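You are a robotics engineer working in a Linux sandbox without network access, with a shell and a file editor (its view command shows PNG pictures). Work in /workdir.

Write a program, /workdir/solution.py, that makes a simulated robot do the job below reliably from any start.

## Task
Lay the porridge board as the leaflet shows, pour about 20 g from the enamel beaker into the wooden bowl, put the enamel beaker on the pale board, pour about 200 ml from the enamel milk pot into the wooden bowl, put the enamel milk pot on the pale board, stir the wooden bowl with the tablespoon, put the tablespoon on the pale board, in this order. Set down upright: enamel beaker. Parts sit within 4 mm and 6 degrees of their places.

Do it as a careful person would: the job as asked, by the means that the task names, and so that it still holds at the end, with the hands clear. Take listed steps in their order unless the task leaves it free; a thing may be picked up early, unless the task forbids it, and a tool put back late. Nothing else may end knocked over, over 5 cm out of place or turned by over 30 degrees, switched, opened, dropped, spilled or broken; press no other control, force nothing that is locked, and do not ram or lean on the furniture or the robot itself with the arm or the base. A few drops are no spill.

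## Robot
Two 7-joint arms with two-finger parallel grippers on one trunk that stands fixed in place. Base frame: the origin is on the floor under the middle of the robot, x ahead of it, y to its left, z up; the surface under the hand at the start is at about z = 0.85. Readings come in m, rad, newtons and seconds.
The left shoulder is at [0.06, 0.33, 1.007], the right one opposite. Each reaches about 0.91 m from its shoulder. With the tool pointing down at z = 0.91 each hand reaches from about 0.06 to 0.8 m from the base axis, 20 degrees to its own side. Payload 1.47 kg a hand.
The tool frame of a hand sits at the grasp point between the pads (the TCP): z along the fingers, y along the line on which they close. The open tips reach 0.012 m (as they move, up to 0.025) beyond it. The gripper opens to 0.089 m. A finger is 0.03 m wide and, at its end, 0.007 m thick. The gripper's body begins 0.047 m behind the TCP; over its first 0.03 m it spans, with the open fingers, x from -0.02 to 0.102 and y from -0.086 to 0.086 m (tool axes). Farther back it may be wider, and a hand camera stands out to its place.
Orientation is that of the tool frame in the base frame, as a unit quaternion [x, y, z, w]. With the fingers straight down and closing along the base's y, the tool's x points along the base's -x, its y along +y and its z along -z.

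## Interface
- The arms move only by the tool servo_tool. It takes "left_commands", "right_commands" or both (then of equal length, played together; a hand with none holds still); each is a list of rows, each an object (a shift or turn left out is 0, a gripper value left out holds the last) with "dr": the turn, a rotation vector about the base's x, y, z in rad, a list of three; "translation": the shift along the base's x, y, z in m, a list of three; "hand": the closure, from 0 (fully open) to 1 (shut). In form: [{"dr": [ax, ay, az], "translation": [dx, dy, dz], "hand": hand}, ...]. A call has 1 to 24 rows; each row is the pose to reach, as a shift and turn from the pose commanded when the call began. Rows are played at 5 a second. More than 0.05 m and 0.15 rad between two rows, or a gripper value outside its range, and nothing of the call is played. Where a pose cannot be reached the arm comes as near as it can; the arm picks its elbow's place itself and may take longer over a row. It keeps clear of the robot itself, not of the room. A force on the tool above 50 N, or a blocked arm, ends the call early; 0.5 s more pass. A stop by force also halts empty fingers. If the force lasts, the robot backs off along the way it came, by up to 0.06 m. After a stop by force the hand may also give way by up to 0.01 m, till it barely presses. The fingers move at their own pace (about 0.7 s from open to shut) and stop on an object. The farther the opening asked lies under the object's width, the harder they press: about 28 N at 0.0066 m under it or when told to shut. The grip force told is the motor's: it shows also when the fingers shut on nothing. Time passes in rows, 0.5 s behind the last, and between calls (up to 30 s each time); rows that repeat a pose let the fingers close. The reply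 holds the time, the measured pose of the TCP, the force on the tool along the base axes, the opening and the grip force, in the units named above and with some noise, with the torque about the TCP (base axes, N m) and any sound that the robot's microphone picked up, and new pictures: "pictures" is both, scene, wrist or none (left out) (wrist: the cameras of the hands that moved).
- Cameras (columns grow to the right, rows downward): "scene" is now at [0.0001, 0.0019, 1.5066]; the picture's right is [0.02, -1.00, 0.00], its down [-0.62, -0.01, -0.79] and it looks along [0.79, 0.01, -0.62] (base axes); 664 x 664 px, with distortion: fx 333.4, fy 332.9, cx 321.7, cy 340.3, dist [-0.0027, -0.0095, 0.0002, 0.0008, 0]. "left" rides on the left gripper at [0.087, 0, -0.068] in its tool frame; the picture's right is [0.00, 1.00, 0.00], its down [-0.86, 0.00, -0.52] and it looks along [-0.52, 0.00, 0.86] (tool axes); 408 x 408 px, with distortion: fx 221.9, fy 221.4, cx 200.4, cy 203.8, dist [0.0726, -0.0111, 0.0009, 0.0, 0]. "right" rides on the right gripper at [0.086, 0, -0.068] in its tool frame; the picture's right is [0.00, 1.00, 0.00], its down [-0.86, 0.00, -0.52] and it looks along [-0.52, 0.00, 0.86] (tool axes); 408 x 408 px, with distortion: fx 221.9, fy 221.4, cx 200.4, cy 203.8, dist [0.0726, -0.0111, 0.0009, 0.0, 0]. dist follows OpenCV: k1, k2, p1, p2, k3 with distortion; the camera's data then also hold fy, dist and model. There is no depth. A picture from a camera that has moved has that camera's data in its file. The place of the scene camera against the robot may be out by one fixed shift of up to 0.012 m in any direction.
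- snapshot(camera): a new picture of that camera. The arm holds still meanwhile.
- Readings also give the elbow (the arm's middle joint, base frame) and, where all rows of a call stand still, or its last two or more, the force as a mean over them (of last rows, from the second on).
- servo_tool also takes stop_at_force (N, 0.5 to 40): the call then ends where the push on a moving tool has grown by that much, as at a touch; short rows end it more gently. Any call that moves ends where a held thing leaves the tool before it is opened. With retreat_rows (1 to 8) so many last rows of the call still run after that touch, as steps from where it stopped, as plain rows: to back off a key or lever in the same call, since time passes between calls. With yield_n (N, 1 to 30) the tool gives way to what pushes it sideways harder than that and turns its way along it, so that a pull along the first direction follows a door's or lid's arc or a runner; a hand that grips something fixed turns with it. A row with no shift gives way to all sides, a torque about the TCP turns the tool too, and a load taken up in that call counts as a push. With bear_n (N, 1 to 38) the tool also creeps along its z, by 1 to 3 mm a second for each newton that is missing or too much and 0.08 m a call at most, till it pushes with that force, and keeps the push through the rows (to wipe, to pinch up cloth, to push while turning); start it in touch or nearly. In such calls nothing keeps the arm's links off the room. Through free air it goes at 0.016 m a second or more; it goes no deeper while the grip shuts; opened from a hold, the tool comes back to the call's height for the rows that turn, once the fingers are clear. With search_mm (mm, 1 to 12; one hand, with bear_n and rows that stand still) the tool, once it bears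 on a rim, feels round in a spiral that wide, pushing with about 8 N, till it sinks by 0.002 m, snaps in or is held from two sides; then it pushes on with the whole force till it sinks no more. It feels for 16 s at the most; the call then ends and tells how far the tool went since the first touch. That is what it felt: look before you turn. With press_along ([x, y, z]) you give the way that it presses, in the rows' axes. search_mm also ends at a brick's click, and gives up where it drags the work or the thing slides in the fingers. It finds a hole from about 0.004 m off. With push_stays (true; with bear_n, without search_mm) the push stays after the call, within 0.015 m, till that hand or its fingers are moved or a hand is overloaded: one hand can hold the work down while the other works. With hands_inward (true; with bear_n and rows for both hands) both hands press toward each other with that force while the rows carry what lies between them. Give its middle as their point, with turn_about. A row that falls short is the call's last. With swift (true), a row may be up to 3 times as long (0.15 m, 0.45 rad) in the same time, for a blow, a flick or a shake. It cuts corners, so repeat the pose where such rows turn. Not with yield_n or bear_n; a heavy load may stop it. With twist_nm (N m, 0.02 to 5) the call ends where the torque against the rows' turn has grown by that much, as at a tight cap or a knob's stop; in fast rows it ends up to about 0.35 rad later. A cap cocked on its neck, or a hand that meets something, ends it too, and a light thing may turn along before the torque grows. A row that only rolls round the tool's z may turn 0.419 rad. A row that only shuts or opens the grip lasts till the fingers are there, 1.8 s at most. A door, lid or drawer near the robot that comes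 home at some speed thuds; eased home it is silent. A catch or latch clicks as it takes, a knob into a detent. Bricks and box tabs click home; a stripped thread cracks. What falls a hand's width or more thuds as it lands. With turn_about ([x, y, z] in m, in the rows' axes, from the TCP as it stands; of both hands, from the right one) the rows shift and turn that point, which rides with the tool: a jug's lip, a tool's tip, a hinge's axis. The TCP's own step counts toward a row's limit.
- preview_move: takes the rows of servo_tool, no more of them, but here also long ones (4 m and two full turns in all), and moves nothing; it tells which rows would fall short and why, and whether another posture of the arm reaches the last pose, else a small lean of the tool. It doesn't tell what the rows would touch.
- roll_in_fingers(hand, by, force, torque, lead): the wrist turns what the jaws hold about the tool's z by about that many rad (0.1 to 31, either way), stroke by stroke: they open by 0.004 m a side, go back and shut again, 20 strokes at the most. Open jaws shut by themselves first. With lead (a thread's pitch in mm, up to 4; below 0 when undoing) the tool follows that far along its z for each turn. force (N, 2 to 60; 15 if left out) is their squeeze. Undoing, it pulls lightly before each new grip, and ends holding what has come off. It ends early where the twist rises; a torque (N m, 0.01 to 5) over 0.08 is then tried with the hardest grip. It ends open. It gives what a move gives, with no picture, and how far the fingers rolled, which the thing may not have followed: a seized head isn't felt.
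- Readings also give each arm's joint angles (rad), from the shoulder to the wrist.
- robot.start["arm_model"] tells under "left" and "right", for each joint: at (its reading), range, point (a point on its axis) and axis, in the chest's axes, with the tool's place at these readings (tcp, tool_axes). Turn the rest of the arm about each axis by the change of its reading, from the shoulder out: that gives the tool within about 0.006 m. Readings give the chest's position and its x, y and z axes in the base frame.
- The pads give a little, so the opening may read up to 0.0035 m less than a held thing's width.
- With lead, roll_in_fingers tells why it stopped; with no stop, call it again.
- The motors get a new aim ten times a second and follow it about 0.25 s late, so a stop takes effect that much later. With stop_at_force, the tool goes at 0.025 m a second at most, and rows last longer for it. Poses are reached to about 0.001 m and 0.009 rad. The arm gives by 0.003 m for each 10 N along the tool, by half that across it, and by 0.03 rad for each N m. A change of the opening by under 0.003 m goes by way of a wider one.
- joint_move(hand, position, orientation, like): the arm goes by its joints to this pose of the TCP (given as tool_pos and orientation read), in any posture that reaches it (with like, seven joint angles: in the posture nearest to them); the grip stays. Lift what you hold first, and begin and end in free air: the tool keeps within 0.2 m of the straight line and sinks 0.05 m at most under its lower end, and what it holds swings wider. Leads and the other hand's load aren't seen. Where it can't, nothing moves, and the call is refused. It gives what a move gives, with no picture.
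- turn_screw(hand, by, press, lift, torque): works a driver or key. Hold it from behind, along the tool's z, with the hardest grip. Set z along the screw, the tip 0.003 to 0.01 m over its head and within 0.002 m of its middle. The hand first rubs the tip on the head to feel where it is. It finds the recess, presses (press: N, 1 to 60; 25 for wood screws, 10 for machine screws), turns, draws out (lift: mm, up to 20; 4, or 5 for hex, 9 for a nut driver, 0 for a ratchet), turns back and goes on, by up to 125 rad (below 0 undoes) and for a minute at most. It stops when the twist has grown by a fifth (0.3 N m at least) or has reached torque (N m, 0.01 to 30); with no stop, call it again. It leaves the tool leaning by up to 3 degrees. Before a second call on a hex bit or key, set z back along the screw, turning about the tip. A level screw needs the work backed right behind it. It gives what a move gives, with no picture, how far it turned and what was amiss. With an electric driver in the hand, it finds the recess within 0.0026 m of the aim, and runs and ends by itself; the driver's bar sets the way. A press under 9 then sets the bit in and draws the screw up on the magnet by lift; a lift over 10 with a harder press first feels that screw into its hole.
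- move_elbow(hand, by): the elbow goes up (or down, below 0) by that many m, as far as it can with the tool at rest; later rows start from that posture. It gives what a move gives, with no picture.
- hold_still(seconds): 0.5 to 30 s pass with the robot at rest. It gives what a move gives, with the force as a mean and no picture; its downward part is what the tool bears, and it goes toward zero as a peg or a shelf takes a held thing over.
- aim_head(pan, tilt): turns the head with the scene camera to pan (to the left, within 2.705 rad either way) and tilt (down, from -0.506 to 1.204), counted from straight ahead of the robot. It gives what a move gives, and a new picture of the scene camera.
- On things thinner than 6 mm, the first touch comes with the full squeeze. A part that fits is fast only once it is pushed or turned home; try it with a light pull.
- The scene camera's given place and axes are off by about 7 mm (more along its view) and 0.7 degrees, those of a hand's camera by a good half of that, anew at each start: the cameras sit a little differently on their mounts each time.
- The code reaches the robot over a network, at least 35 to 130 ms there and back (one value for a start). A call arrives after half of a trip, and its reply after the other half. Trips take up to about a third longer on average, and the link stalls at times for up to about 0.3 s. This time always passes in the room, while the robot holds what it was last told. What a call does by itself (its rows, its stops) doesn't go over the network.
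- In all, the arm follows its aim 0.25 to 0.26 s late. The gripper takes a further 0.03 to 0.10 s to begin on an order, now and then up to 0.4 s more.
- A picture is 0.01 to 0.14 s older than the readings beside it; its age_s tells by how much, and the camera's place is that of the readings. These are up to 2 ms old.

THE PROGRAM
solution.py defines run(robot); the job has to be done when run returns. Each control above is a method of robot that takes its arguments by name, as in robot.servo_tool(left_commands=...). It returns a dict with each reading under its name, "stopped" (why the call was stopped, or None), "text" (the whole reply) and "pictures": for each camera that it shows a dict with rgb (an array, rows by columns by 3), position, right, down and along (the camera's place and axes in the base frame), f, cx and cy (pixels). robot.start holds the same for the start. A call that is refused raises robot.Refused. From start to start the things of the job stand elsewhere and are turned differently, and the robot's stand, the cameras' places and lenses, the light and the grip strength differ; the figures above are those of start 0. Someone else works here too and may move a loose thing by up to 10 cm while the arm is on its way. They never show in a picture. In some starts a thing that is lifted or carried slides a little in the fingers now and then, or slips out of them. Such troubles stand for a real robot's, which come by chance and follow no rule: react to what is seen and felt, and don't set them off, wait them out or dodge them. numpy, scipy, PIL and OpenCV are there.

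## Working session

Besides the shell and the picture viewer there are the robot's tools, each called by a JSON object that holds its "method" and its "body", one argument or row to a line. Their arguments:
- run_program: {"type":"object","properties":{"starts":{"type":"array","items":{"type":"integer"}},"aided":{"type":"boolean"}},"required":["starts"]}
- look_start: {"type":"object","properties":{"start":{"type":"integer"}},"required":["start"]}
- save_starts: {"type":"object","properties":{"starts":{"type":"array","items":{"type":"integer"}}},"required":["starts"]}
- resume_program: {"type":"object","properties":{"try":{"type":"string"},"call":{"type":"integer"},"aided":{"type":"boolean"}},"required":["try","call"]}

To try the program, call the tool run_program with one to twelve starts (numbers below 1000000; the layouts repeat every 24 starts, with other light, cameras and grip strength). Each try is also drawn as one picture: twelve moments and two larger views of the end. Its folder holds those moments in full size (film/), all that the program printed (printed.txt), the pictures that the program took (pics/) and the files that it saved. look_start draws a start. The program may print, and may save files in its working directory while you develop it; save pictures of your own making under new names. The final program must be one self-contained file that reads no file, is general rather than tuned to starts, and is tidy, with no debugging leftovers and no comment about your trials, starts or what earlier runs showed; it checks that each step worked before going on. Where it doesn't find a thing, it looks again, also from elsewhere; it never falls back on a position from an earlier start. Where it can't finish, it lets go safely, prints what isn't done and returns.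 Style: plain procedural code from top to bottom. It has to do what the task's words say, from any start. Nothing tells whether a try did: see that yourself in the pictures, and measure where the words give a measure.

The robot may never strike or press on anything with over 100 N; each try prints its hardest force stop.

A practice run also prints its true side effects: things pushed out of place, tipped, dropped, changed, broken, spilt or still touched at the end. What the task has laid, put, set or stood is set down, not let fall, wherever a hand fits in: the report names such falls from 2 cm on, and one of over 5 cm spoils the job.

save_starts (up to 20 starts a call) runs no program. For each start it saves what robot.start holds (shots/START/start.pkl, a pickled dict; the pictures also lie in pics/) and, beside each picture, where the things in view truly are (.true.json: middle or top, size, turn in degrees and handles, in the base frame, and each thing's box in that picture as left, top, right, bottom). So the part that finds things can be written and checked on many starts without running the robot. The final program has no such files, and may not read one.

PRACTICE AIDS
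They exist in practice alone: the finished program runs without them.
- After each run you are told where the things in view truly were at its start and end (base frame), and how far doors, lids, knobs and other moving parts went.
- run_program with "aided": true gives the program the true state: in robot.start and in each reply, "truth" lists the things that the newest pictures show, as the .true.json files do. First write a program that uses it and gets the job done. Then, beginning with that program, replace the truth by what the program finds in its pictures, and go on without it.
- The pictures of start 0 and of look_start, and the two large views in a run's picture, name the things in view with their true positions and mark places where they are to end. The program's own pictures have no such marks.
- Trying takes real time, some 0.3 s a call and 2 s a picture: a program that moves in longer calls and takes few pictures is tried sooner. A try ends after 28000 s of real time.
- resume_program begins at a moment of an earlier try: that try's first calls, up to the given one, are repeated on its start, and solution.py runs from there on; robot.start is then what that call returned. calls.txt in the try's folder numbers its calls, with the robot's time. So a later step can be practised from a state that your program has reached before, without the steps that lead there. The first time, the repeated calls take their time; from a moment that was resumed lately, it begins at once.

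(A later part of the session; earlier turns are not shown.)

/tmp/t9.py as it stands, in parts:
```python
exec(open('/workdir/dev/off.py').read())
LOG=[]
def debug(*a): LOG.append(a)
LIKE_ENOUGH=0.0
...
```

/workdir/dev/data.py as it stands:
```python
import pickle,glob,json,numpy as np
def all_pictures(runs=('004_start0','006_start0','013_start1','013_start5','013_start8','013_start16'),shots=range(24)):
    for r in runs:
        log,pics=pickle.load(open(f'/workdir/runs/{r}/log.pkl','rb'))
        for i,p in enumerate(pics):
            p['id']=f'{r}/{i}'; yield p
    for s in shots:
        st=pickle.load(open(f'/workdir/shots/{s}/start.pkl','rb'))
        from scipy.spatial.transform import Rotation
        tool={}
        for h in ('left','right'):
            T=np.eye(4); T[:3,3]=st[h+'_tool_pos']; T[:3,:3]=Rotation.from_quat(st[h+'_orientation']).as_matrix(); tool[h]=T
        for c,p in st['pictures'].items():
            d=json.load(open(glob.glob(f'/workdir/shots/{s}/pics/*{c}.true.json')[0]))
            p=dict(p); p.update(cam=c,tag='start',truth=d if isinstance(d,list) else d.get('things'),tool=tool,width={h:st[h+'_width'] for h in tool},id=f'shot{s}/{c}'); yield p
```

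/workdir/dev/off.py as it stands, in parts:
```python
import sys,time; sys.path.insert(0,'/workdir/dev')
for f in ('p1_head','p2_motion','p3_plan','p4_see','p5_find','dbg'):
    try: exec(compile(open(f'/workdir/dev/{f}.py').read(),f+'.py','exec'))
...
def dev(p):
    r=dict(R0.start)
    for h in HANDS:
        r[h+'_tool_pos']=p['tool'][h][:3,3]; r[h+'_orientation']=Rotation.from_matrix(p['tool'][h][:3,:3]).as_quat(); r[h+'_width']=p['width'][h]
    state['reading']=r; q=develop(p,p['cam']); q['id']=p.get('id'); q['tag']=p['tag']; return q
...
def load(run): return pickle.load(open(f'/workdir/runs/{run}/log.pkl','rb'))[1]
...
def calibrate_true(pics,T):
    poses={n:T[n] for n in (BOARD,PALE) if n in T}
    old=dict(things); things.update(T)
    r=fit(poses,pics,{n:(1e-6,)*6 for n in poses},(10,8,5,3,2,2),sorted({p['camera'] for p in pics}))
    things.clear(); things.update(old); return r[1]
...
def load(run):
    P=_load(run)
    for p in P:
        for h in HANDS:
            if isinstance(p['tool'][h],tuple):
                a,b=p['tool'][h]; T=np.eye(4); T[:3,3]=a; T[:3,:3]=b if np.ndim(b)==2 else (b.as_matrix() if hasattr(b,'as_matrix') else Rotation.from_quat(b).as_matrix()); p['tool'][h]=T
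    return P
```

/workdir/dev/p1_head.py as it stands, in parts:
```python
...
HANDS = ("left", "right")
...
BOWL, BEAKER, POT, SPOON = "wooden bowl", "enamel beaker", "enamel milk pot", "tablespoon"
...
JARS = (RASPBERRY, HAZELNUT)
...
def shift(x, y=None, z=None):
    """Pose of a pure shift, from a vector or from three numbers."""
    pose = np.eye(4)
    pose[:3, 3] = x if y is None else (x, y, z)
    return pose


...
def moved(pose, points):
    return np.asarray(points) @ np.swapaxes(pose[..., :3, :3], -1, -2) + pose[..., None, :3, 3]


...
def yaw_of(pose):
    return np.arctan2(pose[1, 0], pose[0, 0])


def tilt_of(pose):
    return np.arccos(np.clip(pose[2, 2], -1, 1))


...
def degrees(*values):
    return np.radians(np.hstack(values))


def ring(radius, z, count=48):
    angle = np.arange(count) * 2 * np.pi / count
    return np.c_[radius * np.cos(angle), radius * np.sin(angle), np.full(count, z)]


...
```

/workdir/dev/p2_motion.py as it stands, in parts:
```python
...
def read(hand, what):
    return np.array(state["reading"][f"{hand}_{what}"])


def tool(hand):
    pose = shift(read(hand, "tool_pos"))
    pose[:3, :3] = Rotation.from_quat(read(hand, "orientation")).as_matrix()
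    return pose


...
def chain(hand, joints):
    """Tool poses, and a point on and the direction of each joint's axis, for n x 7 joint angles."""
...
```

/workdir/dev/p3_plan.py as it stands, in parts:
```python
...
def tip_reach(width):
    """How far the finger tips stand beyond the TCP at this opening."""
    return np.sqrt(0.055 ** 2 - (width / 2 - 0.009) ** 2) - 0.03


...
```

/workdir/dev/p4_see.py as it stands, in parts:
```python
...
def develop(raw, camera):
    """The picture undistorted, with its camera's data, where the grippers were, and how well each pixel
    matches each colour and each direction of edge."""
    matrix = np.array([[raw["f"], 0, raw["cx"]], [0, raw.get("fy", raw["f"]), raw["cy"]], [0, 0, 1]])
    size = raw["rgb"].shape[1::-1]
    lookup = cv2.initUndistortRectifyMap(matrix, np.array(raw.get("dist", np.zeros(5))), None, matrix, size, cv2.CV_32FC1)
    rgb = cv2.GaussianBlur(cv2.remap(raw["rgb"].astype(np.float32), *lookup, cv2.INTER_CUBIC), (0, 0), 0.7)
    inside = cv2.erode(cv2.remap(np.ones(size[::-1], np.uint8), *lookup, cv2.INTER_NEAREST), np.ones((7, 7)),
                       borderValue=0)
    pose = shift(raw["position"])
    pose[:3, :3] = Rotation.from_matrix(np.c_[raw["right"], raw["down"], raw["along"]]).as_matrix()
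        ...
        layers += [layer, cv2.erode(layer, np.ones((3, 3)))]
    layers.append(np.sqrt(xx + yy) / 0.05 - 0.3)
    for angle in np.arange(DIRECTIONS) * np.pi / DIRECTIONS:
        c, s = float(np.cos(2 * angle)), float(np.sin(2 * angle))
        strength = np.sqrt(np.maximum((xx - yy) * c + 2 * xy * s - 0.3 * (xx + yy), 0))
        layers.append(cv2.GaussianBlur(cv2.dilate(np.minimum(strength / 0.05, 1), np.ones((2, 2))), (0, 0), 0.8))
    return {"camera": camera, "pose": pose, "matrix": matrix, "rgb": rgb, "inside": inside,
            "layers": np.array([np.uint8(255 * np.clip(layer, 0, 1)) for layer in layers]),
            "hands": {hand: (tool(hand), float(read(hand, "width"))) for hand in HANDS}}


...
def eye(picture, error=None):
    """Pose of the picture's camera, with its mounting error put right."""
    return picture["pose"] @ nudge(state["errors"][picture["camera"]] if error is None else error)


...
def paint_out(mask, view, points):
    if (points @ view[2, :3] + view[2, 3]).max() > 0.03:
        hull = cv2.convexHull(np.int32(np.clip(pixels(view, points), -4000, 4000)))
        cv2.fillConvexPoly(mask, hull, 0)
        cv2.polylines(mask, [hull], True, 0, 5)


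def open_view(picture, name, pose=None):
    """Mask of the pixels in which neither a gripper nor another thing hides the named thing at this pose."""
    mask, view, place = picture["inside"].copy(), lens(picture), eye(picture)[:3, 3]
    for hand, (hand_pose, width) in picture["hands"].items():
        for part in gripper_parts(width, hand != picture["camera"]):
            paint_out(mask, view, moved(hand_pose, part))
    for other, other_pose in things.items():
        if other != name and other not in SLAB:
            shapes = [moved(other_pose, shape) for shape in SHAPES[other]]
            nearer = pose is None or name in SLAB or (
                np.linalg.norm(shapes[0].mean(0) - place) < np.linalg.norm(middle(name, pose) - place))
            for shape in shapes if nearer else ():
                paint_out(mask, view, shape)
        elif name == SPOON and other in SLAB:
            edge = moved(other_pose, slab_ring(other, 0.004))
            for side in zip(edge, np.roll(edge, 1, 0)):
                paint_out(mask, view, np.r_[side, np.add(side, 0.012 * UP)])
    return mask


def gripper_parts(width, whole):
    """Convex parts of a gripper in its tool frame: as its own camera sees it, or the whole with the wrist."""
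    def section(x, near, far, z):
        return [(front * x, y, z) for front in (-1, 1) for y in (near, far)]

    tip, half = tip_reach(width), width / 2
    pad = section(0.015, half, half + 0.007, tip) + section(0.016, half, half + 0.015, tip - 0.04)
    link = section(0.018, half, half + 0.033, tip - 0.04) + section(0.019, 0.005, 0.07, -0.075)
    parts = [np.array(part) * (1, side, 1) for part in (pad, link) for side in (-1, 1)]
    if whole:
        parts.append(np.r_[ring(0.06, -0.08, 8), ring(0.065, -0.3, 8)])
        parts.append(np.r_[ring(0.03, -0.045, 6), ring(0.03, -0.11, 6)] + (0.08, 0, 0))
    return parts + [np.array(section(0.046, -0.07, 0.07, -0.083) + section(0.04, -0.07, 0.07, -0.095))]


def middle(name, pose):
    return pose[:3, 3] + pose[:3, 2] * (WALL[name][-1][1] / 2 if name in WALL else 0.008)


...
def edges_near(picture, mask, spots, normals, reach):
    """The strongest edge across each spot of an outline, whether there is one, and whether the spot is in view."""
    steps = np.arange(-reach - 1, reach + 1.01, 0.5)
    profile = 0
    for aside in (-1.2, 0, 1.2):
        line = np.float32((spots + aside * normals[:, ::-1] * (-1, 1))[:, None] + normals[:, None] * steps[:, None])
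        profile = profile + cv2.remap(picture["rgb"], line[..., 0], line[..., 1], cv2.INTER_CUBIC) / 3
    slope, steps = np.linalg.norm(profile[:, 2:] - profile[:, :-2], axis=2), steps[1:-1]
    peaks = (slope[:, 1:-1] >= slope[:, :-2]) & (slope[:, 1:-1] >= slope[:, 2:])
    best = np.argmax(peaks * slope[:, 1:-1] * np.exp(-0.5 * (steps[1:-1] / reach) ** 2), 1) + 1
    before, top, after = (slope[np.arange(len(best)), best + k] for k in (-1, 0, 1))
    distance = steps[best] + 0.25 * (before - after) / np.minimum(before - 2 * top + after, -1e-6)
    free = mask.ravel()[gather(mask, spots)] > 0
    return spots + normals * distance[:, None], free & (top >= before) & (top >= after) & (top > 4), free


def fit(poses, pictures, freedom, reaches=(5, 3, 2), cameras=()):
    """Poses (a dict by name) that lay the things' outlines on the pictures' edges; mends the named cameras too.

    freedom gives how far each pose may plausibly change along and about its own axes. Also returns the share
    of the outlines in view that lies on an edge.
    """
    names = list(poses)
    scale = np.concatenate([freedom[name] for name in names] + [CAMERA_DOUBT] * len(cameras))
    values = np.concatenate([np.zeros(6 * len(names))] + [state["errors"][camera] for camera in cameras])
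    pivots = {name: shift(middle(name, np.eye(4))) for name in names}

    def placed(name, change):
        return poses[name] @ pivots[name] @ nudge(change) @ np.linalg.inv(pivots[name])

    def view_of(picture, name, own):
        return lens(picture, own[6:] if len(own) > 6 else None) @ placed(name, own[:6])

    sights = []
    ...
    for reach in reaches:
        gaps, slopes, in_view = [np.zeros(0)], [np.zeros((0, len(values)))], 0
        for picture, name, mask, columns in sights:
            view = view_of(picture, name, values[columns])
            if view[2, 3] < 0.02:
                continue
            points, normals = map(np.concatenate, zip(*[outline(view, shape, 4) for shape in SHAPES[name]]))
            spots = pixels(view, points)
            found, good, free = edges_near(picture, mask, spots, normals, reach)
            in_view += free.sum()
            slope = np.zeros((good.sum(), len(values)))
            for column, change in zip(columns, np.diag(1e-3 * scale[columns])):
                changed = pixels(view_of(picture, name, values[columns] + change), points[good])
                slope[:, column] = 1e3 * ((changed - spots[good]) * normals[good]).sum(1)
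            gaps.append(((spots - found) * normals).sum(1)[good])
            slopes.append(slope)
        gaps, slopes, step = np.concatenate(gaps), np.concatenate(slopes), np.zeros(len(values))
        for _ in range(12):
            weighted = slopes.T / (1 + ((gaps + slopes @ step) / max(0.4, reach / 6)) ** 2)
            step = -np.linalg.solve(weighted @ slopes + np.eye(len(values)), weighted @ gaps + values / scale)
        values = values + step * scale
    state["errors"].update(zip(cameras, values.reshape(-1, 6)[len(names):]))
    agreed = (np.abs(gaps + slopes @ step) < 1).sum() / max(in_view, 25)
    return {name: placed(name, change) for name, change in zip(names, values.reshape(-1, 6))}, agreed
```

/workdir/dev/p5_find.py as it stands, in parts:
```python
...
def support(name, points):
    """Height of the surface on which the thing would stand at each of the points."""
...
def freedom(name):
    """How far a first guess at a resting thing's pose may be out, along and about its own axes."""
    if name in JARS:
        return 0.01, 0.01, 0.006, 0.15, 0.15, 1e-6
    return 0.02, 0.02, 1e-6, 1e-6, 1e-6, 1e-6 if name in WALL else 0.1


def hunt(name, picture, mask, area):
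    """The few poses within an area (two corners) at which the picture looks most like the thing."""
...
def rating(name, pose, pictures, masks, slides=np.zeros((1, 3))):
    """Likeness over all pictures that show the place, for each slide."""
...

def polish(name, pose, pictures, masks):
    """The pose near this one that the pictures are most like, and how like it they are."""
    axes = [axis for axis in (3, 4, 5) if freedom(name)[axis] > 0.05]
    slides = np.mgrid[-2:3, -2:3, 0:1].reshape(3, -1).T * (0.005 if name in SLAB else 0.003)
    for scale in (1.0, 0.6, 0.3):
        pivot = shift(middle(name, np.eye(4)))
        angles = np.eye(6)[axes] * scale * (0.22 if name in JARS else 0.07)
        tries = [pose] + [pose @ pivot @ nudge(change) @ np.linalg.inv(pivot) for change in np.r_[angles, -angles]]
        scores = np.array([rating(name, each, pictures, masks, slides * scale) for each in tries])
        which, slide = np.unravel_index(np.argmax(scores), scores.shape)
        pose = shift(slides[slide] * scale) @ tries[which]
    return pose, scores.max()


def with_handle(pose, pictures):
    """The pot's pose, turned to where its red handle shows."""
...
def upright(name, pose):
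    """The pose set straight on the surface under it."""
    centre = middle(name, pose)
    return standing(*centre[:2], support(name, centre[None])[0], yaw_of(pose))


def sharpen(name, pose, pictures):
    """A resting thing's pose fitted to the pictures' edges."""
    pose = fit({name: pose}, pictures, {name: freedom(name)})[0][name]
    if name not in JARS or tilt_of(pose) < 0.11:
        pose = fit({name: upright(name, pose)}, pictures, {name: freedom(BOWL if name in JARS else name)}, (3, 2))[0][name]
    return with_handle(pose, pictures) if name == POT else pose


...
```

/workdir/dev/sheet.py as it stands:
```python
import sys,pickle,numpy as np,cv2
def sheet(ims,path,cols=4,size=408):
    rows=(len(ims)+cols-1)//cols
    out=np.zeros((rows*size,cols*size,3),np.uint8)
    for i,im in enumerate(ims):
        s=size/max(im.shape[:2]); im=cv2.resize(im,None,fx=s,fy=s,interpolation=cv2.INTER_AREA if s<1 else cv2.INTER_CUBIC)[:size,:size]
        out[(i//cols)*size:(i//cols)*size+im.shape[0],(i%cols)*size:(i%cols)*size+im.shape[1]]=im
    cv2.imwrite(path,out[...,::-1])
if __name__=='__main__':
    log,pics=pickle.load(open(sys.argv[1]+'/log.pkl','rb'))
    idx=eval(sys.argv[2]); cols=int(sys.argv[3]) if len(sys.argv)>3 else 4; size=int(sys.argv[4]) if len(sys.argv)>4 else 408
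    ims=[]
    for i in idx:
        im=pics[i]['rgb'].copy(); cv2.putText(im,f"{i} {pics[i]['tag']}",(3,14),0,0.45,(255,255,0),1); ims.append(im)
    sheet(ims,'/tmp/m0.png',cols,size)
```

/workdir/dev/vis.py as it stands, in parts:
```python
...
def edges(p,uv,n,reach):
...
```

View /tmp/m0.png

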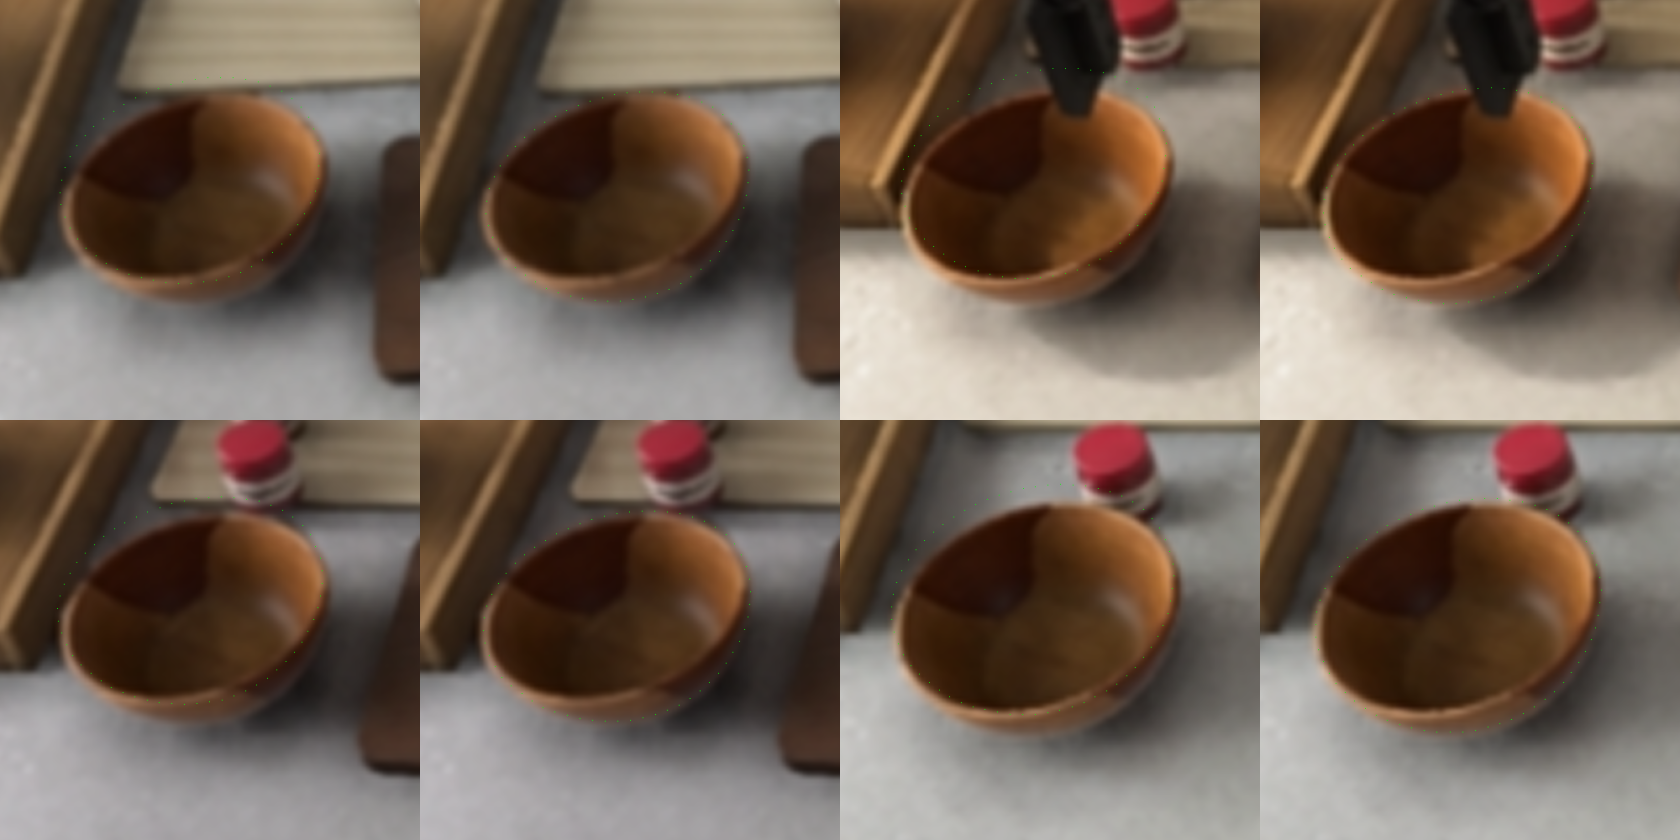

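```bash
cd /workdir && python3 - <<'E'
s=open('dev/p4_see.py').read()
s=s.replace('def fit(poses, pictures, freedom, reaches=(5, 3, 2), cameras=()):','def fit(poses, pictures, freedom, reaches=(0.004, 0.003, 0.002), cameras=()):')
s=s.replace('''    freedom gives how far each pose may plausibly change along and about its own axes. Also returns the share
    of the outlines in view that lies on an edge.''','''    freedom gives how far each pose may plausibly change along and about its own axes, and reaches how far
    each round looks for edges. Also returns the share of the outlines in view that lies on an edge.''')
s=s.replace('''            found, good, free = edges_near(picture, mask, spots, normals, reach)''','''            span = np.clip(reach * picture["matrix"][0, 0] / view[2, 3], 1.5, 10)
            found, good, free = edges_near(picture, mask, spots, normals, span)''')
s=s.replace('max(0.4, reach / 6)','max(0.4, 100 * reach)')
s=s.replace('''    steps = np.arange(-reach - 1, reach + 1.01, 0.5)''','''    steps = np.arange(-int(2 * reach) - 2, int(2 * reach) + 3) / 2''')
open('dev/p4_see.py','w').write(s)
s=open('dev/off.py').read()
s=s.replace('(10,8,5,3,2,2)','(.028,.02,.012,.006,.003,.003)')
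open('dev/off.py','w').write(s)
s=open('dev/p5_find.py').read()
a=s.index('def sharpen(')
s=s[:a]+'''def sharpen(name, pose, pictures, masks):
    """A resting thing's pose fitted to the pictures' edges, and how like it the pictures are."""
    options = []
    if name not in JARS or tilt_of(pose) < 0.7:
        level = upright(name, pose)
        for _ in range(2):
            level = polish(name, upright(name, level), pictures, masks, freedom(BOWL if name in JARS else name))[0]
        level = fit({name: level}, pictures, {name: freedom(BOWL if name in JARS else name)})[0][name]
        options.append((with_handle(level, pictures) if name == POT else level, 1.0))
    if name in JARS:
        pose = fit({name: polish(name, pose, pictures, masks, freedom(name))[0]}, pictures, {name: freedom(name)})[0][name]
        heights = support(name, moved(pose, ring(0.028, 0, 12)))
        leans = np.ptp(heights) > 0 and tilt_of(pose) < 0.5
        options.append((pose, 0.95 if leans or abs(tilt_of(pose) - np.pi / 2) < 0.3 else 0.75))
    return max(((pose, trust * rating(name, pose, pictures, masks)[0]) for pose, trust in options), key=lambda o: o[1])


def find(name, pictures, area=None, guess=None):
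    """Pose of a thing that the pictures show, at a guessed pose or anywhere in an area; else None."""
    masks = [open_view(picture, name) for picture in pictures]
    guesses = [] if guess is None else [guess]
    for picture, mask in zip(pictures, masks) if area else ():
        guesses += [polish(name, pose, [picture], [mask], freedom(name))[0] for pose in hunt(name, picture, mask, area)]
    guesses.sort(key=lambda pose: -rating(name, pose, pictures, masks)[0])
    best, best_score = None, LIKE_ENOUGH
    for pose in guesses[:3]:
        pose, score = sharpen(name, pose, pictures, masks)
        debug("   rated", name, round(score, 2), middle(name, pose), round(np.degrees(yaw_of(pose))), round(np.degrees(tilt_of(pose))))
        if score > best_score:
            best, best_score = pose, score
    return best
'''
s=s.replace('''def polish(name, pose, pictures, masks):''','''def polish(name, pose, pictures, masks, free):''').replace('if freedom(name)[axis] > 0.05','if free[axis] > 0.05')
open('dev/p5_find.py','w').write(s)
E
python3 /tmp/t9.py 1
```

```text
013_start1/0  | wood 0.90/0.52   3 | milk 0.84/0.53   2 -150 | rasp 0.93/0.57   1  0 | haze 0.80/0.63   5  0 | beak 0.74/0.46   2 | tabl 0.79/0.74   4   -1
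013_start5/0  | wood 0.91/0.51   5 | milk 0.80/0.54   2   -2 | rasp 0.65/0.55   2 85 | haze 0.87/0.00   1  0 | beak 0.81/0.47   2 | tabl 0.68/0.60   1    1
013_start8/0  | wood 0.85/0.00   0 | milk 0.87/0.52   1   -1 | rasp 0.94/0.57  15  0 | haze 0.53/0.00   3 89 | beak 0.93/0.46   1 | tabl 0.74/0.68  36    3!!
13_start16/0  | pale 0.90 ? | wood 0.84/0.75   4 | milk 0.74/0.54   3    1 | rasp 0.90/0.59   2  0 | haze 0.90/0.59   2  0 | beak 0.86/0.48   1 | tabl 0.74/0.70   2  168
shot0/scene  | wood 0.82/0.65   3 | milk 0.85/0.54   1    0 | rasp 0.93/0.00   2  0 | haze 0.88/0.47   1  0 | beak 0.86/0.45   3 | tabl 0.73/0.72  10    1
shot1/scene  | wood 0.90/0.49   3 | milk 0.83/0.52   1 -150 | rasp 0.93/0.66   1  0 | haze 0.81/0.55   6 18 | beak 0.78/0.44   2 | tabl 0.78/0.70   4   -2
shot2/scene  | wood 0.93/0.56   2 | milk 0.86/0.51   1   -0 | rasp 0.80/0.70   3  0 | haze 0.90/0.00   1  0 | beak 0.76/0.50   2 | tabl 0.81/0.77   3   -1
shot3/scene  | wood 0.91/0.00   4 | milk 0.86/0.52   2   -1 | rasp 0.88/0.53   2  0 | haze 0.85/0.67   1  0 | beak 0.72/0.50   1 | tabl 0.73/0.68   3    0
shot4/scene  | wood 0.86/0.47   1 | milk 0.86/0.54   1  178 | rasp 0.95/0.00   0  0 | haze 0.94/0.56   0  0 | beak 0.84/0.44   1 | tabl 0.67/0.63 360  108!!
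shot5/scene  | wood 0.91/0.47   7 | milk 0.78/0.53   1    1 | rasp 0.70/0.55   2 87 | haze 0.89/0.00   2  0 | beak 0.81/0.43   2 | tabl 0.70/0.69 170   98!!
shot6/scene  | wood 0.88/0.00   5 | milk 0.64/0.50   2   -2 | rasp 0.81/0.67   2  0 | haze 0.76/0.56   3  0 | beak 0.94/0.45   0 | tabl 0.81/0.79 372  -90!!
shot7/scene  | wood 0.91/0.00   2 | milk 0.86/0.52   2 -180 | rasp 0.88/0.59   1  0 | haze 0.90/0.70   0  0 | beak 0.88/0.49   3 | tabl 0.82/0.75   8    2
shot8/scene  | wood 0.85/0.72   1 | milk 0.76/0.54   1 -100 | rasp 0.91/0.46  16  0 | haze 0.56/0.50   2 79 | beak 0.45/0.42 269!! | tabl 0.73/0.65  33    3!!
shot9/scene  | wood 0.88/0.63   3 | milk 0.73/0.60   1   -1 | rasp 0.78/0.58  17  0 | haze 0.78/0.59   1  0 | beak 0.89/0.48   2 | tabl 0.80/0.65   1   -2
shot10/scene  | wood 0.88/0.51   2 | milk 0.70/0.56   2   -1 | rasp 0.55/0.54 444 94!! | haze 0.89/0.00   0  0 | beak 0.70/0.49   1 | tabl 0.81/0.70  12   -1
shot11/scene  | wood 0.91/0.61   4 | milk 0.86/0.53   1 -173 | rasp 0.77/0.62   1  0 | haze 0.74/0.52   1  0 | beak 0.84/0.53   2 | tabl 0.81/0.69   4    1
shot12/scene  | wood 0.84/0.55   7 | milk 0.87/0.49   4   -0 | rasp 0.95/0.55   1  0 | haze 0.93/0.72   2  0 | beak 0.76/0.44   1 | tabl 0.82/0.73   9   -3
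shot13/scene  | wood 0.86/0.00   0 | milk 0.86/0.54   1   -0 | rasp 0.93/0.56   1  0 | haze 0.81/0.58   5 17 | beak 0.74/0.45   1 | tabl 0.73/0.64   2   -0
shot14/scene  | wood 0.88/0.59   4 | milk 0.85/0.54   1   -2 | rasp 0.92/0.67   2  0 | haze 0.91/0.63   0  0 | beak 0.59/0.49   1 | tabl 0.85/0.83 308  -99!!
shot15/scene  | wood 0.87/0.50   4 | milk 0.90/0.54   1   10 | rasp 0.93/0.62   1  0 | haze 0.92/0.62   1  0 | beak 0.65/0.42   2 | tabl 0.76/0.66   0   -0
shot16/scene  | pale 0.76 ? | wood 0.75/0.55   4 | milk 0.76/0.52   3    1 | rasp 0.92/0.58   2  0 | haze 0.88/0.59   2  0 | beak 0.85/0.51   1 | tabl 0.78/0.72 117   12!!
shot17/scene  | wood 0.85/0.58   4 | milk 0.84/0.54   1 -175 | rasp 0.64/0.50   1  0 | haze 0.65/0.00   0  0 | beak 0.80/0.49   2 | tabl 0.78/0.70 357  -99!!
shot18/scene  | wood 0.85/0.63   1 | milk 0.83/0.53   1    3 | rasp 0.88/0.65   1  0 | haze 0.92/0.58   1  0 | beak 0.65/0.45   3 | tabl 0.79/0.67   1    1
shot19/scene  | wood 0.90/0.00   1 | milk 0.86/0.53   1    1 | rasp 0.84/0.00   2  0 | haze 0.90/0.00   1  0 | beak 0.84/0.42   2 | tabl 0.84/0.74   3   -1
shot20/scene  | wood 0.90/0.50  30 | milk 0.83/0.53  27   -2 | rasp 0.79/0.64  28  0 | haze 0.49/0.00  18 79 | beak 0.41/0.38 572!! | tabl 0.75/0.72  30   -2
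shot21/scene  | wood 0.88/0.49   3 | milk 0.82/0.54   2   -0 | rasp 0.51/0.48 489 92!! | haze 0.69/0.61   2  0 | beak 0.81/0.51   1 | tabl 0.84/0.60   3    0
shot22/scene  | wood 0.89/0.50   6 | milk 0.84/0.54   1   19 | rasp 0.72/0.53   1  0 | haze 0.89/0.00   1  0 | beak 0.64/0.41   5 | tabl 0.78/0.71   2   -1
shot23/scene  | wood 0.86/0.66   2 | milk 0.77/0.53   1   -0 | rasp 0.88/0.57   1  0 | haze 0.87/0.54   1  0 | beak 0.73/0.51   3 | tabl 0.76/0.73 287  103!!
{'wooden bowl': 4.627159833908081, 'enamel milk pot': 7.088720321655273, 'raspberry jar': 15.927803993225098, 'hazelnut jar': 19.877270221710205, 'enamel beaker': 9.748565673828125, 'tablespoon': 176.51458883285522, 'pale board': 2.64691162109375}
```

```bash
cd /workdir && cat runs/009_start0/printed.txt | head -60; echo ----; cat runs/011_start0/printed.txt | head -60; echo ----; head -60 runs/012_start0/printed.txt; ls runs runs/013_start1 runs/013_start1/pics | head -60; df -h /workdir | tail -1; cat dev/e5.py dev/e6.py
```

```text
[264|180] full 108.39279646619099
[289|289] 4 3 99.9
[306|325] 6 3 105.0
[324|356] 8 3 105.0
[342|381] 8 3 103.0
[360|405] 10 3 103.0
[378|430] 10 3 105.0
[396|464] 10 3 110.1
[414|502] 12 3 111.1
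[432|544] 12 3 106.0
[450|585] 12 3 99.9
[468|618] 14 3 96.8
[485|644] 14 3 107.0
[580|787] empty 81.20965001698949
----
[417|343] full 106.52395514780838
[507|591] move ended left None 0.05038906740210961 [ 1.159  1.201  0.503  0.391 -0.74   2.281 -0.421]
[508|593] move ended left None 0.12304745062418115 [ 1.159  1.199  0.503  0.393 -0.74   2.279 -0.419]
[753|952] empty 96.83995922528032
[761|993] move ended left None 0.12114654600115957 [-0.709  0.806 -0.353  0.346  1.065  2.505 -1.974]
----
[185|103] a0 12 3 6815
[187|112] a1 16 3 6692
[188|122] a2 16 3 6734
[189|132] a3 16 3 6476
[191|142] a4 16 3 6572
[192|151] a5 16 3 6504
[193|159] a6 16 3 6685
[195|169] a7 16 3 6610
[196|176] a8 16 3 6912
[197|185] a9 16 3 6632
[198|194] a10 16 3 6512
[200|205] a11 16 3 6390
[201|219] a12 16 3 6514
[202|227] a13 16 3 6459
[204|236] a14 16 3 6524
[205|243] a15 16 3 6477
[206|252] a16 16 3 6353
[208|262] a17 16 3 6414
[209|272] a18 16 3 6612
[210|281] a19 16 3 6590
[212|290] a20 16 3 6410
[213|300] a21 16 3 6036
[214|306] a22 16 3 6324
[215|313] a23 16 3 6275
[217|320] a24 16 3 5968
[222|336] b0 16 2 6176
[226|353] b1 16 2 5976
[230|369] b2 16 2 6093
[234|385] b3 16 2 6374
[239|402] b4 16 2 6050
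[243|418] b5 16 2 5214
[246|431] b6 16 2 5065
[251|448] b7 16 2 5369
[255|461] b8 16 2 5775
[259|474] b9 16 2 5230
[263|487] b10 16 2 5026
[267|501] b11 16 2 5091
[271|514] b12 16 2 4476
[275|528] b13 16 2 4641
[280|544] move ended left None 0.021978720775054444 [ 1.798  0.522 -0.476  1.682 -0.298  1.946 -0.545]
[288|569] move ended left None 0.15637326274965624 [ 2.204 -1.002 -1.286  0.379 -0.635  2.505 -1.602]
runs:
003_start0
004_start0
005_start0
006_start0
007_start0
008_start0
009_start0
010_start0
011_start0
012_start0
013_start1
013_start16
013_start5
013_start8

runs/013_start1:
calls.txt
film
film.png
log.pkl
pics
printed.txt
solution.py

runs/013_start1/pics:
000_left.json
000_left.png
000_right.json
000_right.png
000_scene.json
000_scene.png
004_scene.json
004_scene.png
005_scene.json
005_scene.png
009_left.json
009_left.png
012_left.json
012_left.png
014_left.json
014_left.png
017_left.json
017_left.png
019_left.json
019_left.png
021_left.json
021_left.png
024_left.json
024_left.png
026_left.json
026_left.png
031_right.json
031_right.png
034_right.json
034_right.png
036_right.json
036_right.png
039_right.json
039_right.png
/dev/vda        252G  1.7G   80G   3% /
def run(robot):
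    setup(robot)
    try: go()
    finally: dump()
def go():
    h='left'
    things[BOWL]=standing(0.522,0.1,0.857); phi=4.18879
    grip=np.linalg.inv(shift(0,0,0.062)@pointing(0,np.radians(60))@shift(0,0,-0.006))
    def at(t):
        back=np.interp(t,[0,60,130],[0.02,0.015,0.0]); up=np.interp(t,[0,60,100,130],[0.175,0.125,0.105,0.12])
        return standing(*things[BOWL][:3,3],phi)@shift(-back,0,up)@turn(0,np.radians(t),0)@np.linalg.inv(grip@shift(0.0275,0,0.085))
    debug('full',weigh(h,90)); keep(h,'full')
    move(h,[at(t) for t in (30,60,90)],swing=0.08); move(h,[at(96),at(102)],swing=0.03); keep(h,'102')
    axis=(at(102)@grip)[:3,2]
    for k,(amp,n) in enumerate([(4,3),(6,3),(8,3),(8,3),(10,3),(10,3),(10,3),(12,3),(12,3),(12,3),(14,3),(14,3)]):
        rows=[{'translation':(axis*amp*1e-3*s).tolist()} for s in [-1,1]*n]+[{}]
        call('servo_tool',left_commands=rows); debug(amp,n,round(weigh(h,15),1)); keep(h,f'{k} amp {amp}')
    move(h,[at(115),at(130)],swing=0.05); debug('empty',weigh(h,90)); keep(h,'empty')
def run(robot):
    setup(robot)
    try: go()
    finally: dump()
def go():
    h='left'
    grip=np.linalg.inv(shift(0,0,0.062)@pointing(0,np.radians(60))@shift(0,0,-0.006))
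    state['surroundings']=[block(np.eye(4),(2,2,0),(3,3,1))]
    def at(x,y,z,phi,t):
        return standing(x,y,z,phi)@turn(0,np.radians(t),0)@np.linalg.inv(grip@shift(0.0275,0,0.085))
    spots=[(0.37,y) for y in np.arange(-0.14,0.45,0.07)]+[(0.29,y) for y in np.arange(-0.14,0.45,0.07)[::-1]]
    phi=np.radians(265)
    debug('full',weigh(h,WEIGH)); keep(h,'full')
    move(h,[at(*spots[0],1.05,phi,0)],step=0.02,swing=0.08)
    move(h,[at(*spots[0],0.95,phi,60),at(*spots[0],0.89,phi,90)],step=0.02,swing=0.08); move(h,[at(*spots[0],0.88,phi,102)],swing=0.03); keep(h,'102')
    axis=(at(*spots[0],0.88,phi,102)@grip)[:3,2]
    for k,s in enumerate(spots):
        if k: move(h,[at(*s,0.88,phi,102)],step=0.008)
        amp,n=SHAKES[min(k,len(SHAKES)-1)]
        rows=[{'translation':(axis*amp*1e-3*q).tolist()} for q in [-1,1]*n]+[{},{}]
        call('servo_tool',left_commands=rows); keep(h,f'{k} amp {amp}x{n}')
    last=(0.32,-0.22)
    move(h,[at(*last,0.88,phi,102)],step=0.008); move(h,[at(*last,0.91,phi,130)],swing=0.05); debug('empty',weigh(h,WEIGH)); keep(h,'empty')
    move(h,[at(0.36,0.3,1.2,phi,30)]); 
    call('aim_head',pan=0.2,tilt=1.1); keep('scene','table')
    move(h,[at(0.55,0.6,1.2,phi,10)])
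    for y in (-0.18,-0.04,0.1,0.24,0.38):
        T=shift(0.33,y-0.03,0.93)@pointing(np.pi/2,np.radians(31)); move('right',[shift(0,0,0.05)@T,T]); keep('right',f'count {y}')
WEIGH=240
SHAKES=[(10,3),(12,3),(12,3),(13,2),(14,2),(14,2),(14,2),(15,2),(15,2),(15,2),(16,2)]
```

```bash
cd /workdir && python3 - <<'E'
s=open('dev/p4_see.py').read()
s=s.replace('''    """The picture undistorted, with its camera's data, where the grippers were, and how well each pixel
    matches each colour and each direction of edge."""''','''    """The picture undistorted, with its camera's data, where the arms were, and how well each pixel matches
    each colour and each direction of edge."""''')
s=s.replace('''            "hands": {hand: (tool(hand), float(read(hand, "width"))) for hand in HANDS}}''','''            "arms": [part for hand in HANDS for part in arm_parts(hand, hand != camera)]}''')
s=s.replace('''    for hand, (hand_pose, width) in picture["hands"].items():
        for part in gripper_parts(width, hand != picture["camera"]):
            paint_out(mask, view, moved(hand_pose, part))
''','''    for part in picture["arms"]:
        paint_out(mask, view, part)
''')
s=s.replace("neither a gripper nor another","neither an arm nor another")
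a=s.index('def gripper_parts('); b=s.index('def middle(')
s=s[:a]+'''def arm_parts(hand, whole):
    """Convex parts of an arm as it stands: those that its own camera sees, or all of them."""
    def section(x, near, far, z):
        return [(front * x, y, z) for front in (-1, 1) for y in (near, far)]

    tip, half = tip_reach(read(hand, "width")), read(hand, "width") / 2
    pad = section(0.015, half, half + 0.007, tip) + section(0.016, half, half + 0.015, tip - 0.04)
    link = section(0.018, half, half + 0.033, tip - 0.04) + section(0.019, 0.005, 0.07, -0.075)
    parts = [np.array(part) * (1, side, 1) for part in (pad, link) for side in (-1, 1)]
    parts.append(section(0.046, -0.07, 0.07, -0.083) + section(0.04, -0.07, 0.07, -0.095))
    if not whole:
        return [moved(tool(hand), part) for part in parts]
    parts.append(np.r_[ring(0.06, -0.08, 8), ring(0.065, -0.3, 8)])
    parts.append(np.r_[ring(0.03, -0.045, 6), ring(0.03, -0.11, 6)] + (0.08, 0, 0))
    joints = chain(hand, read(hand, "joint angles")[None])[1][0]
    ball = np.r_[ring(0.055, -0.055, 6), ring(0.08, 0, 6), ring(0.055, 0.055, 6)]
    return [moved(tool(hand), part) for part in parts] + [np.r_[ball + joints[k], ball + joints[k + 2]] for k in (1, 3)]


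'''+s[b:]
s=s.replace('reaches=(0.004, 0.003, 0.002), cameras=()):','reaches=(0.004, 0.003, 0.002), cameras=(), pivots=()):')
s=s.replace('''    pivots = {name: shift(middle(name, np.eye(4))) for name in names}''','''    pivots = {name: shift(middle(name, np.eye(4))) for name in names} | dict(pivots)''')
s=s.replace('''    freedom gives how far each pose may plausibly change along and about its own axes, and reaches how far
    each round looks for edges. Also returns the share of the outlines in view that lies on an edge.''','''    freedom gives how far each pose may plausibly change along and about the axes of its pivot (the thing's
    middle unless given), and reaches how far each round looks for edges. Also returns the share of the
    outlines in view that lies on an edge.''')
open('dev/p4_see.py','w').write(s)
s=open('dev/off.py').read()
s=s.replace("r[h+'_width']=p['width'][h]","r[h+'_width']=p['width'][h]; r[h+'_joint angles']=p['joints'][h] if 'joints' in p else np.array([0,-2.,0,0.5,0,0,0])")
s=s.replace("for f in ('p1_head','p2_motion','p3_plan','p4_see','p5_find','dbg'):","for f in ('p1_head','p2_motion','p3_plan','p4_see','p5_find','p6_look','p7_handle','p8_steps','dbg'):")
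open('dev/off.py','w').write(s)
E
python3 --version; python3 - <<'E'
import pickle,numpy as np
st=pickle.load(open('/workdir/shots/0/start.pkl','rb'))
print(st.keys()); print(st['arm_model']['left']); print(st['text'][:600] if 'text' in st else '')
E
cat runs/008_start0/printed.txt | head -70
```

```text
Python 3.13.15
dict_keys(['stopped', 'text', 'time', 'left_tool_pos', 'left_orientation', 'left_wrist_force', 'left_ft_torque', 'left_width', 'left_grip_force', 'left_joint angles', 'left_elbow', 'right_tool_pos', 'right_orientation', 'right_wrist_force', 'right_ft_torque', 'right_width', 'right_grip_force', 'right_joint angles', 'right_elbow', 'chest position', 'chest axes', 'head pan, tilt', 'pictures', 'arm_model'])
{'at': [0.90775, -0.67405, -0.30107, 1.92161, -0.1953, 1.86628, -2.52968], 'range': [[-3.05433, 3.05433], [-2.02458, 2.05949], [-3.05433, 3.05433], [-0.05236, 3.15905], [-3.05433, 3.05433], [-1.65806, 3.10669], [-3.05433, 3.05433]], 'point': [[0.06, 0.33, 0.0], [0.06, 0.33, 0.0], [-0.0526, 0.4741, 0.2289], [-0.0162, 0.4528, 0.2602], [0.2424, 0.2895, 0.4327], [0.2424, 0.2895, 0.4327], [0.3047, 0.2459, 0.3357]], 'axis': [[0.0, 0.0, -1.0], [0.7881, 0.6155, 0.0], [0.3842, -0.4919, -0.7813], [0.61, 0.7705, -0.1851], [-0.7828, 0.5498, -0.2913], [0.5746, 0.8184, 0.0006], [-0.0004, -0.0005, 1.0]], 'slides': [False, False, False, False, False, False, False], 'tcp': [0.3047, 0.246, 0.1859], 'tool_axes': [[-1.0, 0.0002, -0.0004], [0.0002, 1.0, 0.0005], [0.0004, 0.0005, -1.0]]}
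time: 0.0
left_tool_pos: [0.3047, 0.2457, 1.1929]
left_orientation: [0.0, 1.0, 0.0, 0.0]
left_wrist_force: [-0.5, 0.1, 0.6]
left_ft_torque: [-0.01, 0.03, -0.01]
left_width: 0.0887
left_grip_force: 0.0
left_joint angles: [0.908, -0.674, -0.302, 1.922, -0.195, 1.866, -2.529]
left_elbow: [-0.0171, 0.4535, 1.2661]
right_tool_pos: [0.3746, -0.1145, 1.2345]
right_orientation: [0.0, 1.0, 0.0, 0.0]
right_wrist_force: [-0.2, -0.4, 0.6]
right_ft_torque: [0.02, 0.0, -0.02]
right_width: 0.0888
right_grip_force: 0.1
right_joint angles: [0.75, -0.173, -0.124, 1.438, -0.023, 1.874, -2.519]
right_elbow: [0.06
[151|8] chose left enamel beaker cost 2.34 room 0.015 arm 0.078 margin 0.72 jerk 0.20 reach 0.546 of 23
grasp [ 0.6962 -0.0681  0.9155] [ 0.2962 -0.8138 -0.5   ] [ 0.171  -0.4698  0.866 ] 4.1887902047863905
settle [0.1 0.  0.7] [ 2.5251 -1.0347 -1.    ]
settle [0.1 0.  0.7] [ 2.5251 -1.0347 -1.    ]
settle [0.1 0.  0.7] [ 2.5251 -1.0347 -1.    ]
[167|25] closed 0.0547 28.1
([0.698, -0.074, 0.911], -10.0, 0)
[202|79] full 101.93679918450562 [-0.01  0.01 -0.02] 0.0534
[215|126] 70 99.9 0.0534 None ([0.552, 0.152, 0.988], -42.0, 71)
[225|145] 80 109.1 0.0534 None ([0.55, 0.147, 0.99], -36.0, 81)
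[234|160] 88 106.0 0.0534 None ([0.547, 0.144, 0.993], -31.0, 89)
[242|181] 94 106.0 0.0534 None ([0.545, 0.139, 0.993], -27.0, 95)
[250|194] 100 117.2 0.0534 None ([0.543, 0.137, 0.995], -23.0, 101)
[259|212] 105 108.1 0.0534 None ([0.541, 0.133, 0.999], -20.0, 106)
[267|224] 110 116.2 0.0534 None ([0.539, 0.129, 1.005], -17.0, 111)
[276|252] 115 81.5 0.0534 None ([0.537, 0.126, 1.01], -14.0, 116)
[284|264] 120 87.7 0.0534 None ([0.534, 0.121, 1.015], -12.0, 121)
[292|279] 125 80.5 0.0534 None ([0.533, 0.117, 1.019], -9.0, 126)
[301|292] 130 78.5 0.0534 None ([0.529, 0.113, 1.023], -7.0, 131)
[340|345] after 73.39449541284404
[340|349] chose left enamel beaker cost 0.23 room 0.028 arm 0.120 margin 0.89 jerk 0.07 reach 0.571 of 7
[346|357] move ended left stopped in row 8 (left hand): the force on the tool changed by as much as was asked; the commanded pose now lies on the row's line, as far along as the tool got 0.005470783628120851 [-0.04   0.742  0.068  1.391  1.147  1.133 -1.99 ]
[346|357] down [-0.0005 -0.0004 -0.005 ] [0.2 0.  0.2]
([0.732, 0.137, 0.904], -23.0, 0)
[354|371] chose left enamel milk pot cost 2.49 room 0.016 arm 0.161 margin 0.85 jerk 0.22 reach 0.609 of 34
grasp [ 0.4675 -0.2409  0.9415] [ 0.0179 -0.3416 -0.9397] [ 0.0492 -0.9384  0.342 ] 0.6981317007977318
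settle [0.2 0.2 0.9] [ 1.0579 -0.3886  1.307 ]
settle [0.2 0.1 0.9] [ 1.0579 -0.4886  1.307 ]
settle [0.1 0.1 0.9] [ 0.9579 -0.4886  1.307 ]
[369|390] closed 0.0097 28.1
([0.51, -0.221, 0.915], 97.0, 6)
[404|461] full 491.3353720693171 [-0.16  0.16  0.  ] 0.0087
[411|520] 35 488.3 0.0087 None ([0.42, 0.039, 0.988], 136.0, 39)
[418|578] 44 491.3 0.0084 None ([0.421, 0.039, 0.98], 137.0, 49)
[423|627] 48 497.5 0.0084 None ([0.422, 0.04, 0.981], 137.0, 53)
[428|794] 52 493.4 0.0084 None ([0.424, 0.041, 0.983], 137.0, 57)
[433|999] 56 477.1 0.0084 None ([0.427, 0.044, 0.986], 136.0, 60)
[438|1229] 60 430.2 0.0084 None ([0.428, 0.045, 0.987], 136.0, 65)
[443|1407] 64 375.1 0.0084 None ([0.431, 0.048, 0.99], 136.0, 69)
[448|1625] 68 352.7 0.0084 None ([0.435, 0.05, 0.991], 136.0, 73)
[453|1817] 71 357.8 0.0084 None ([0.437, 0.052, 0.992], 135.0, 75)
[489|1948] after 331.29459734964325
[489|1951] chose left enamel milk pot cost 0.21 room 0.027 arm 0.152 margin 0.95 jerk 0.11 reach 0.544 of 9
[496|1957] move ended left stopped in row 5 (left hand): the force on the tool changed by as much as was asked; the commanded pose now lies on the row's line, as far along as the tool got 0.017442714528784216 [-0.286  0.37   0.347  1.716  0.03   0.757 -0.463]
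[496|1957] down [0.0005 0.0008 0.0068] [ 0.1 -0.3 -2.1]
([0.702, 0.339, 0.911], 154.0, 0)
```

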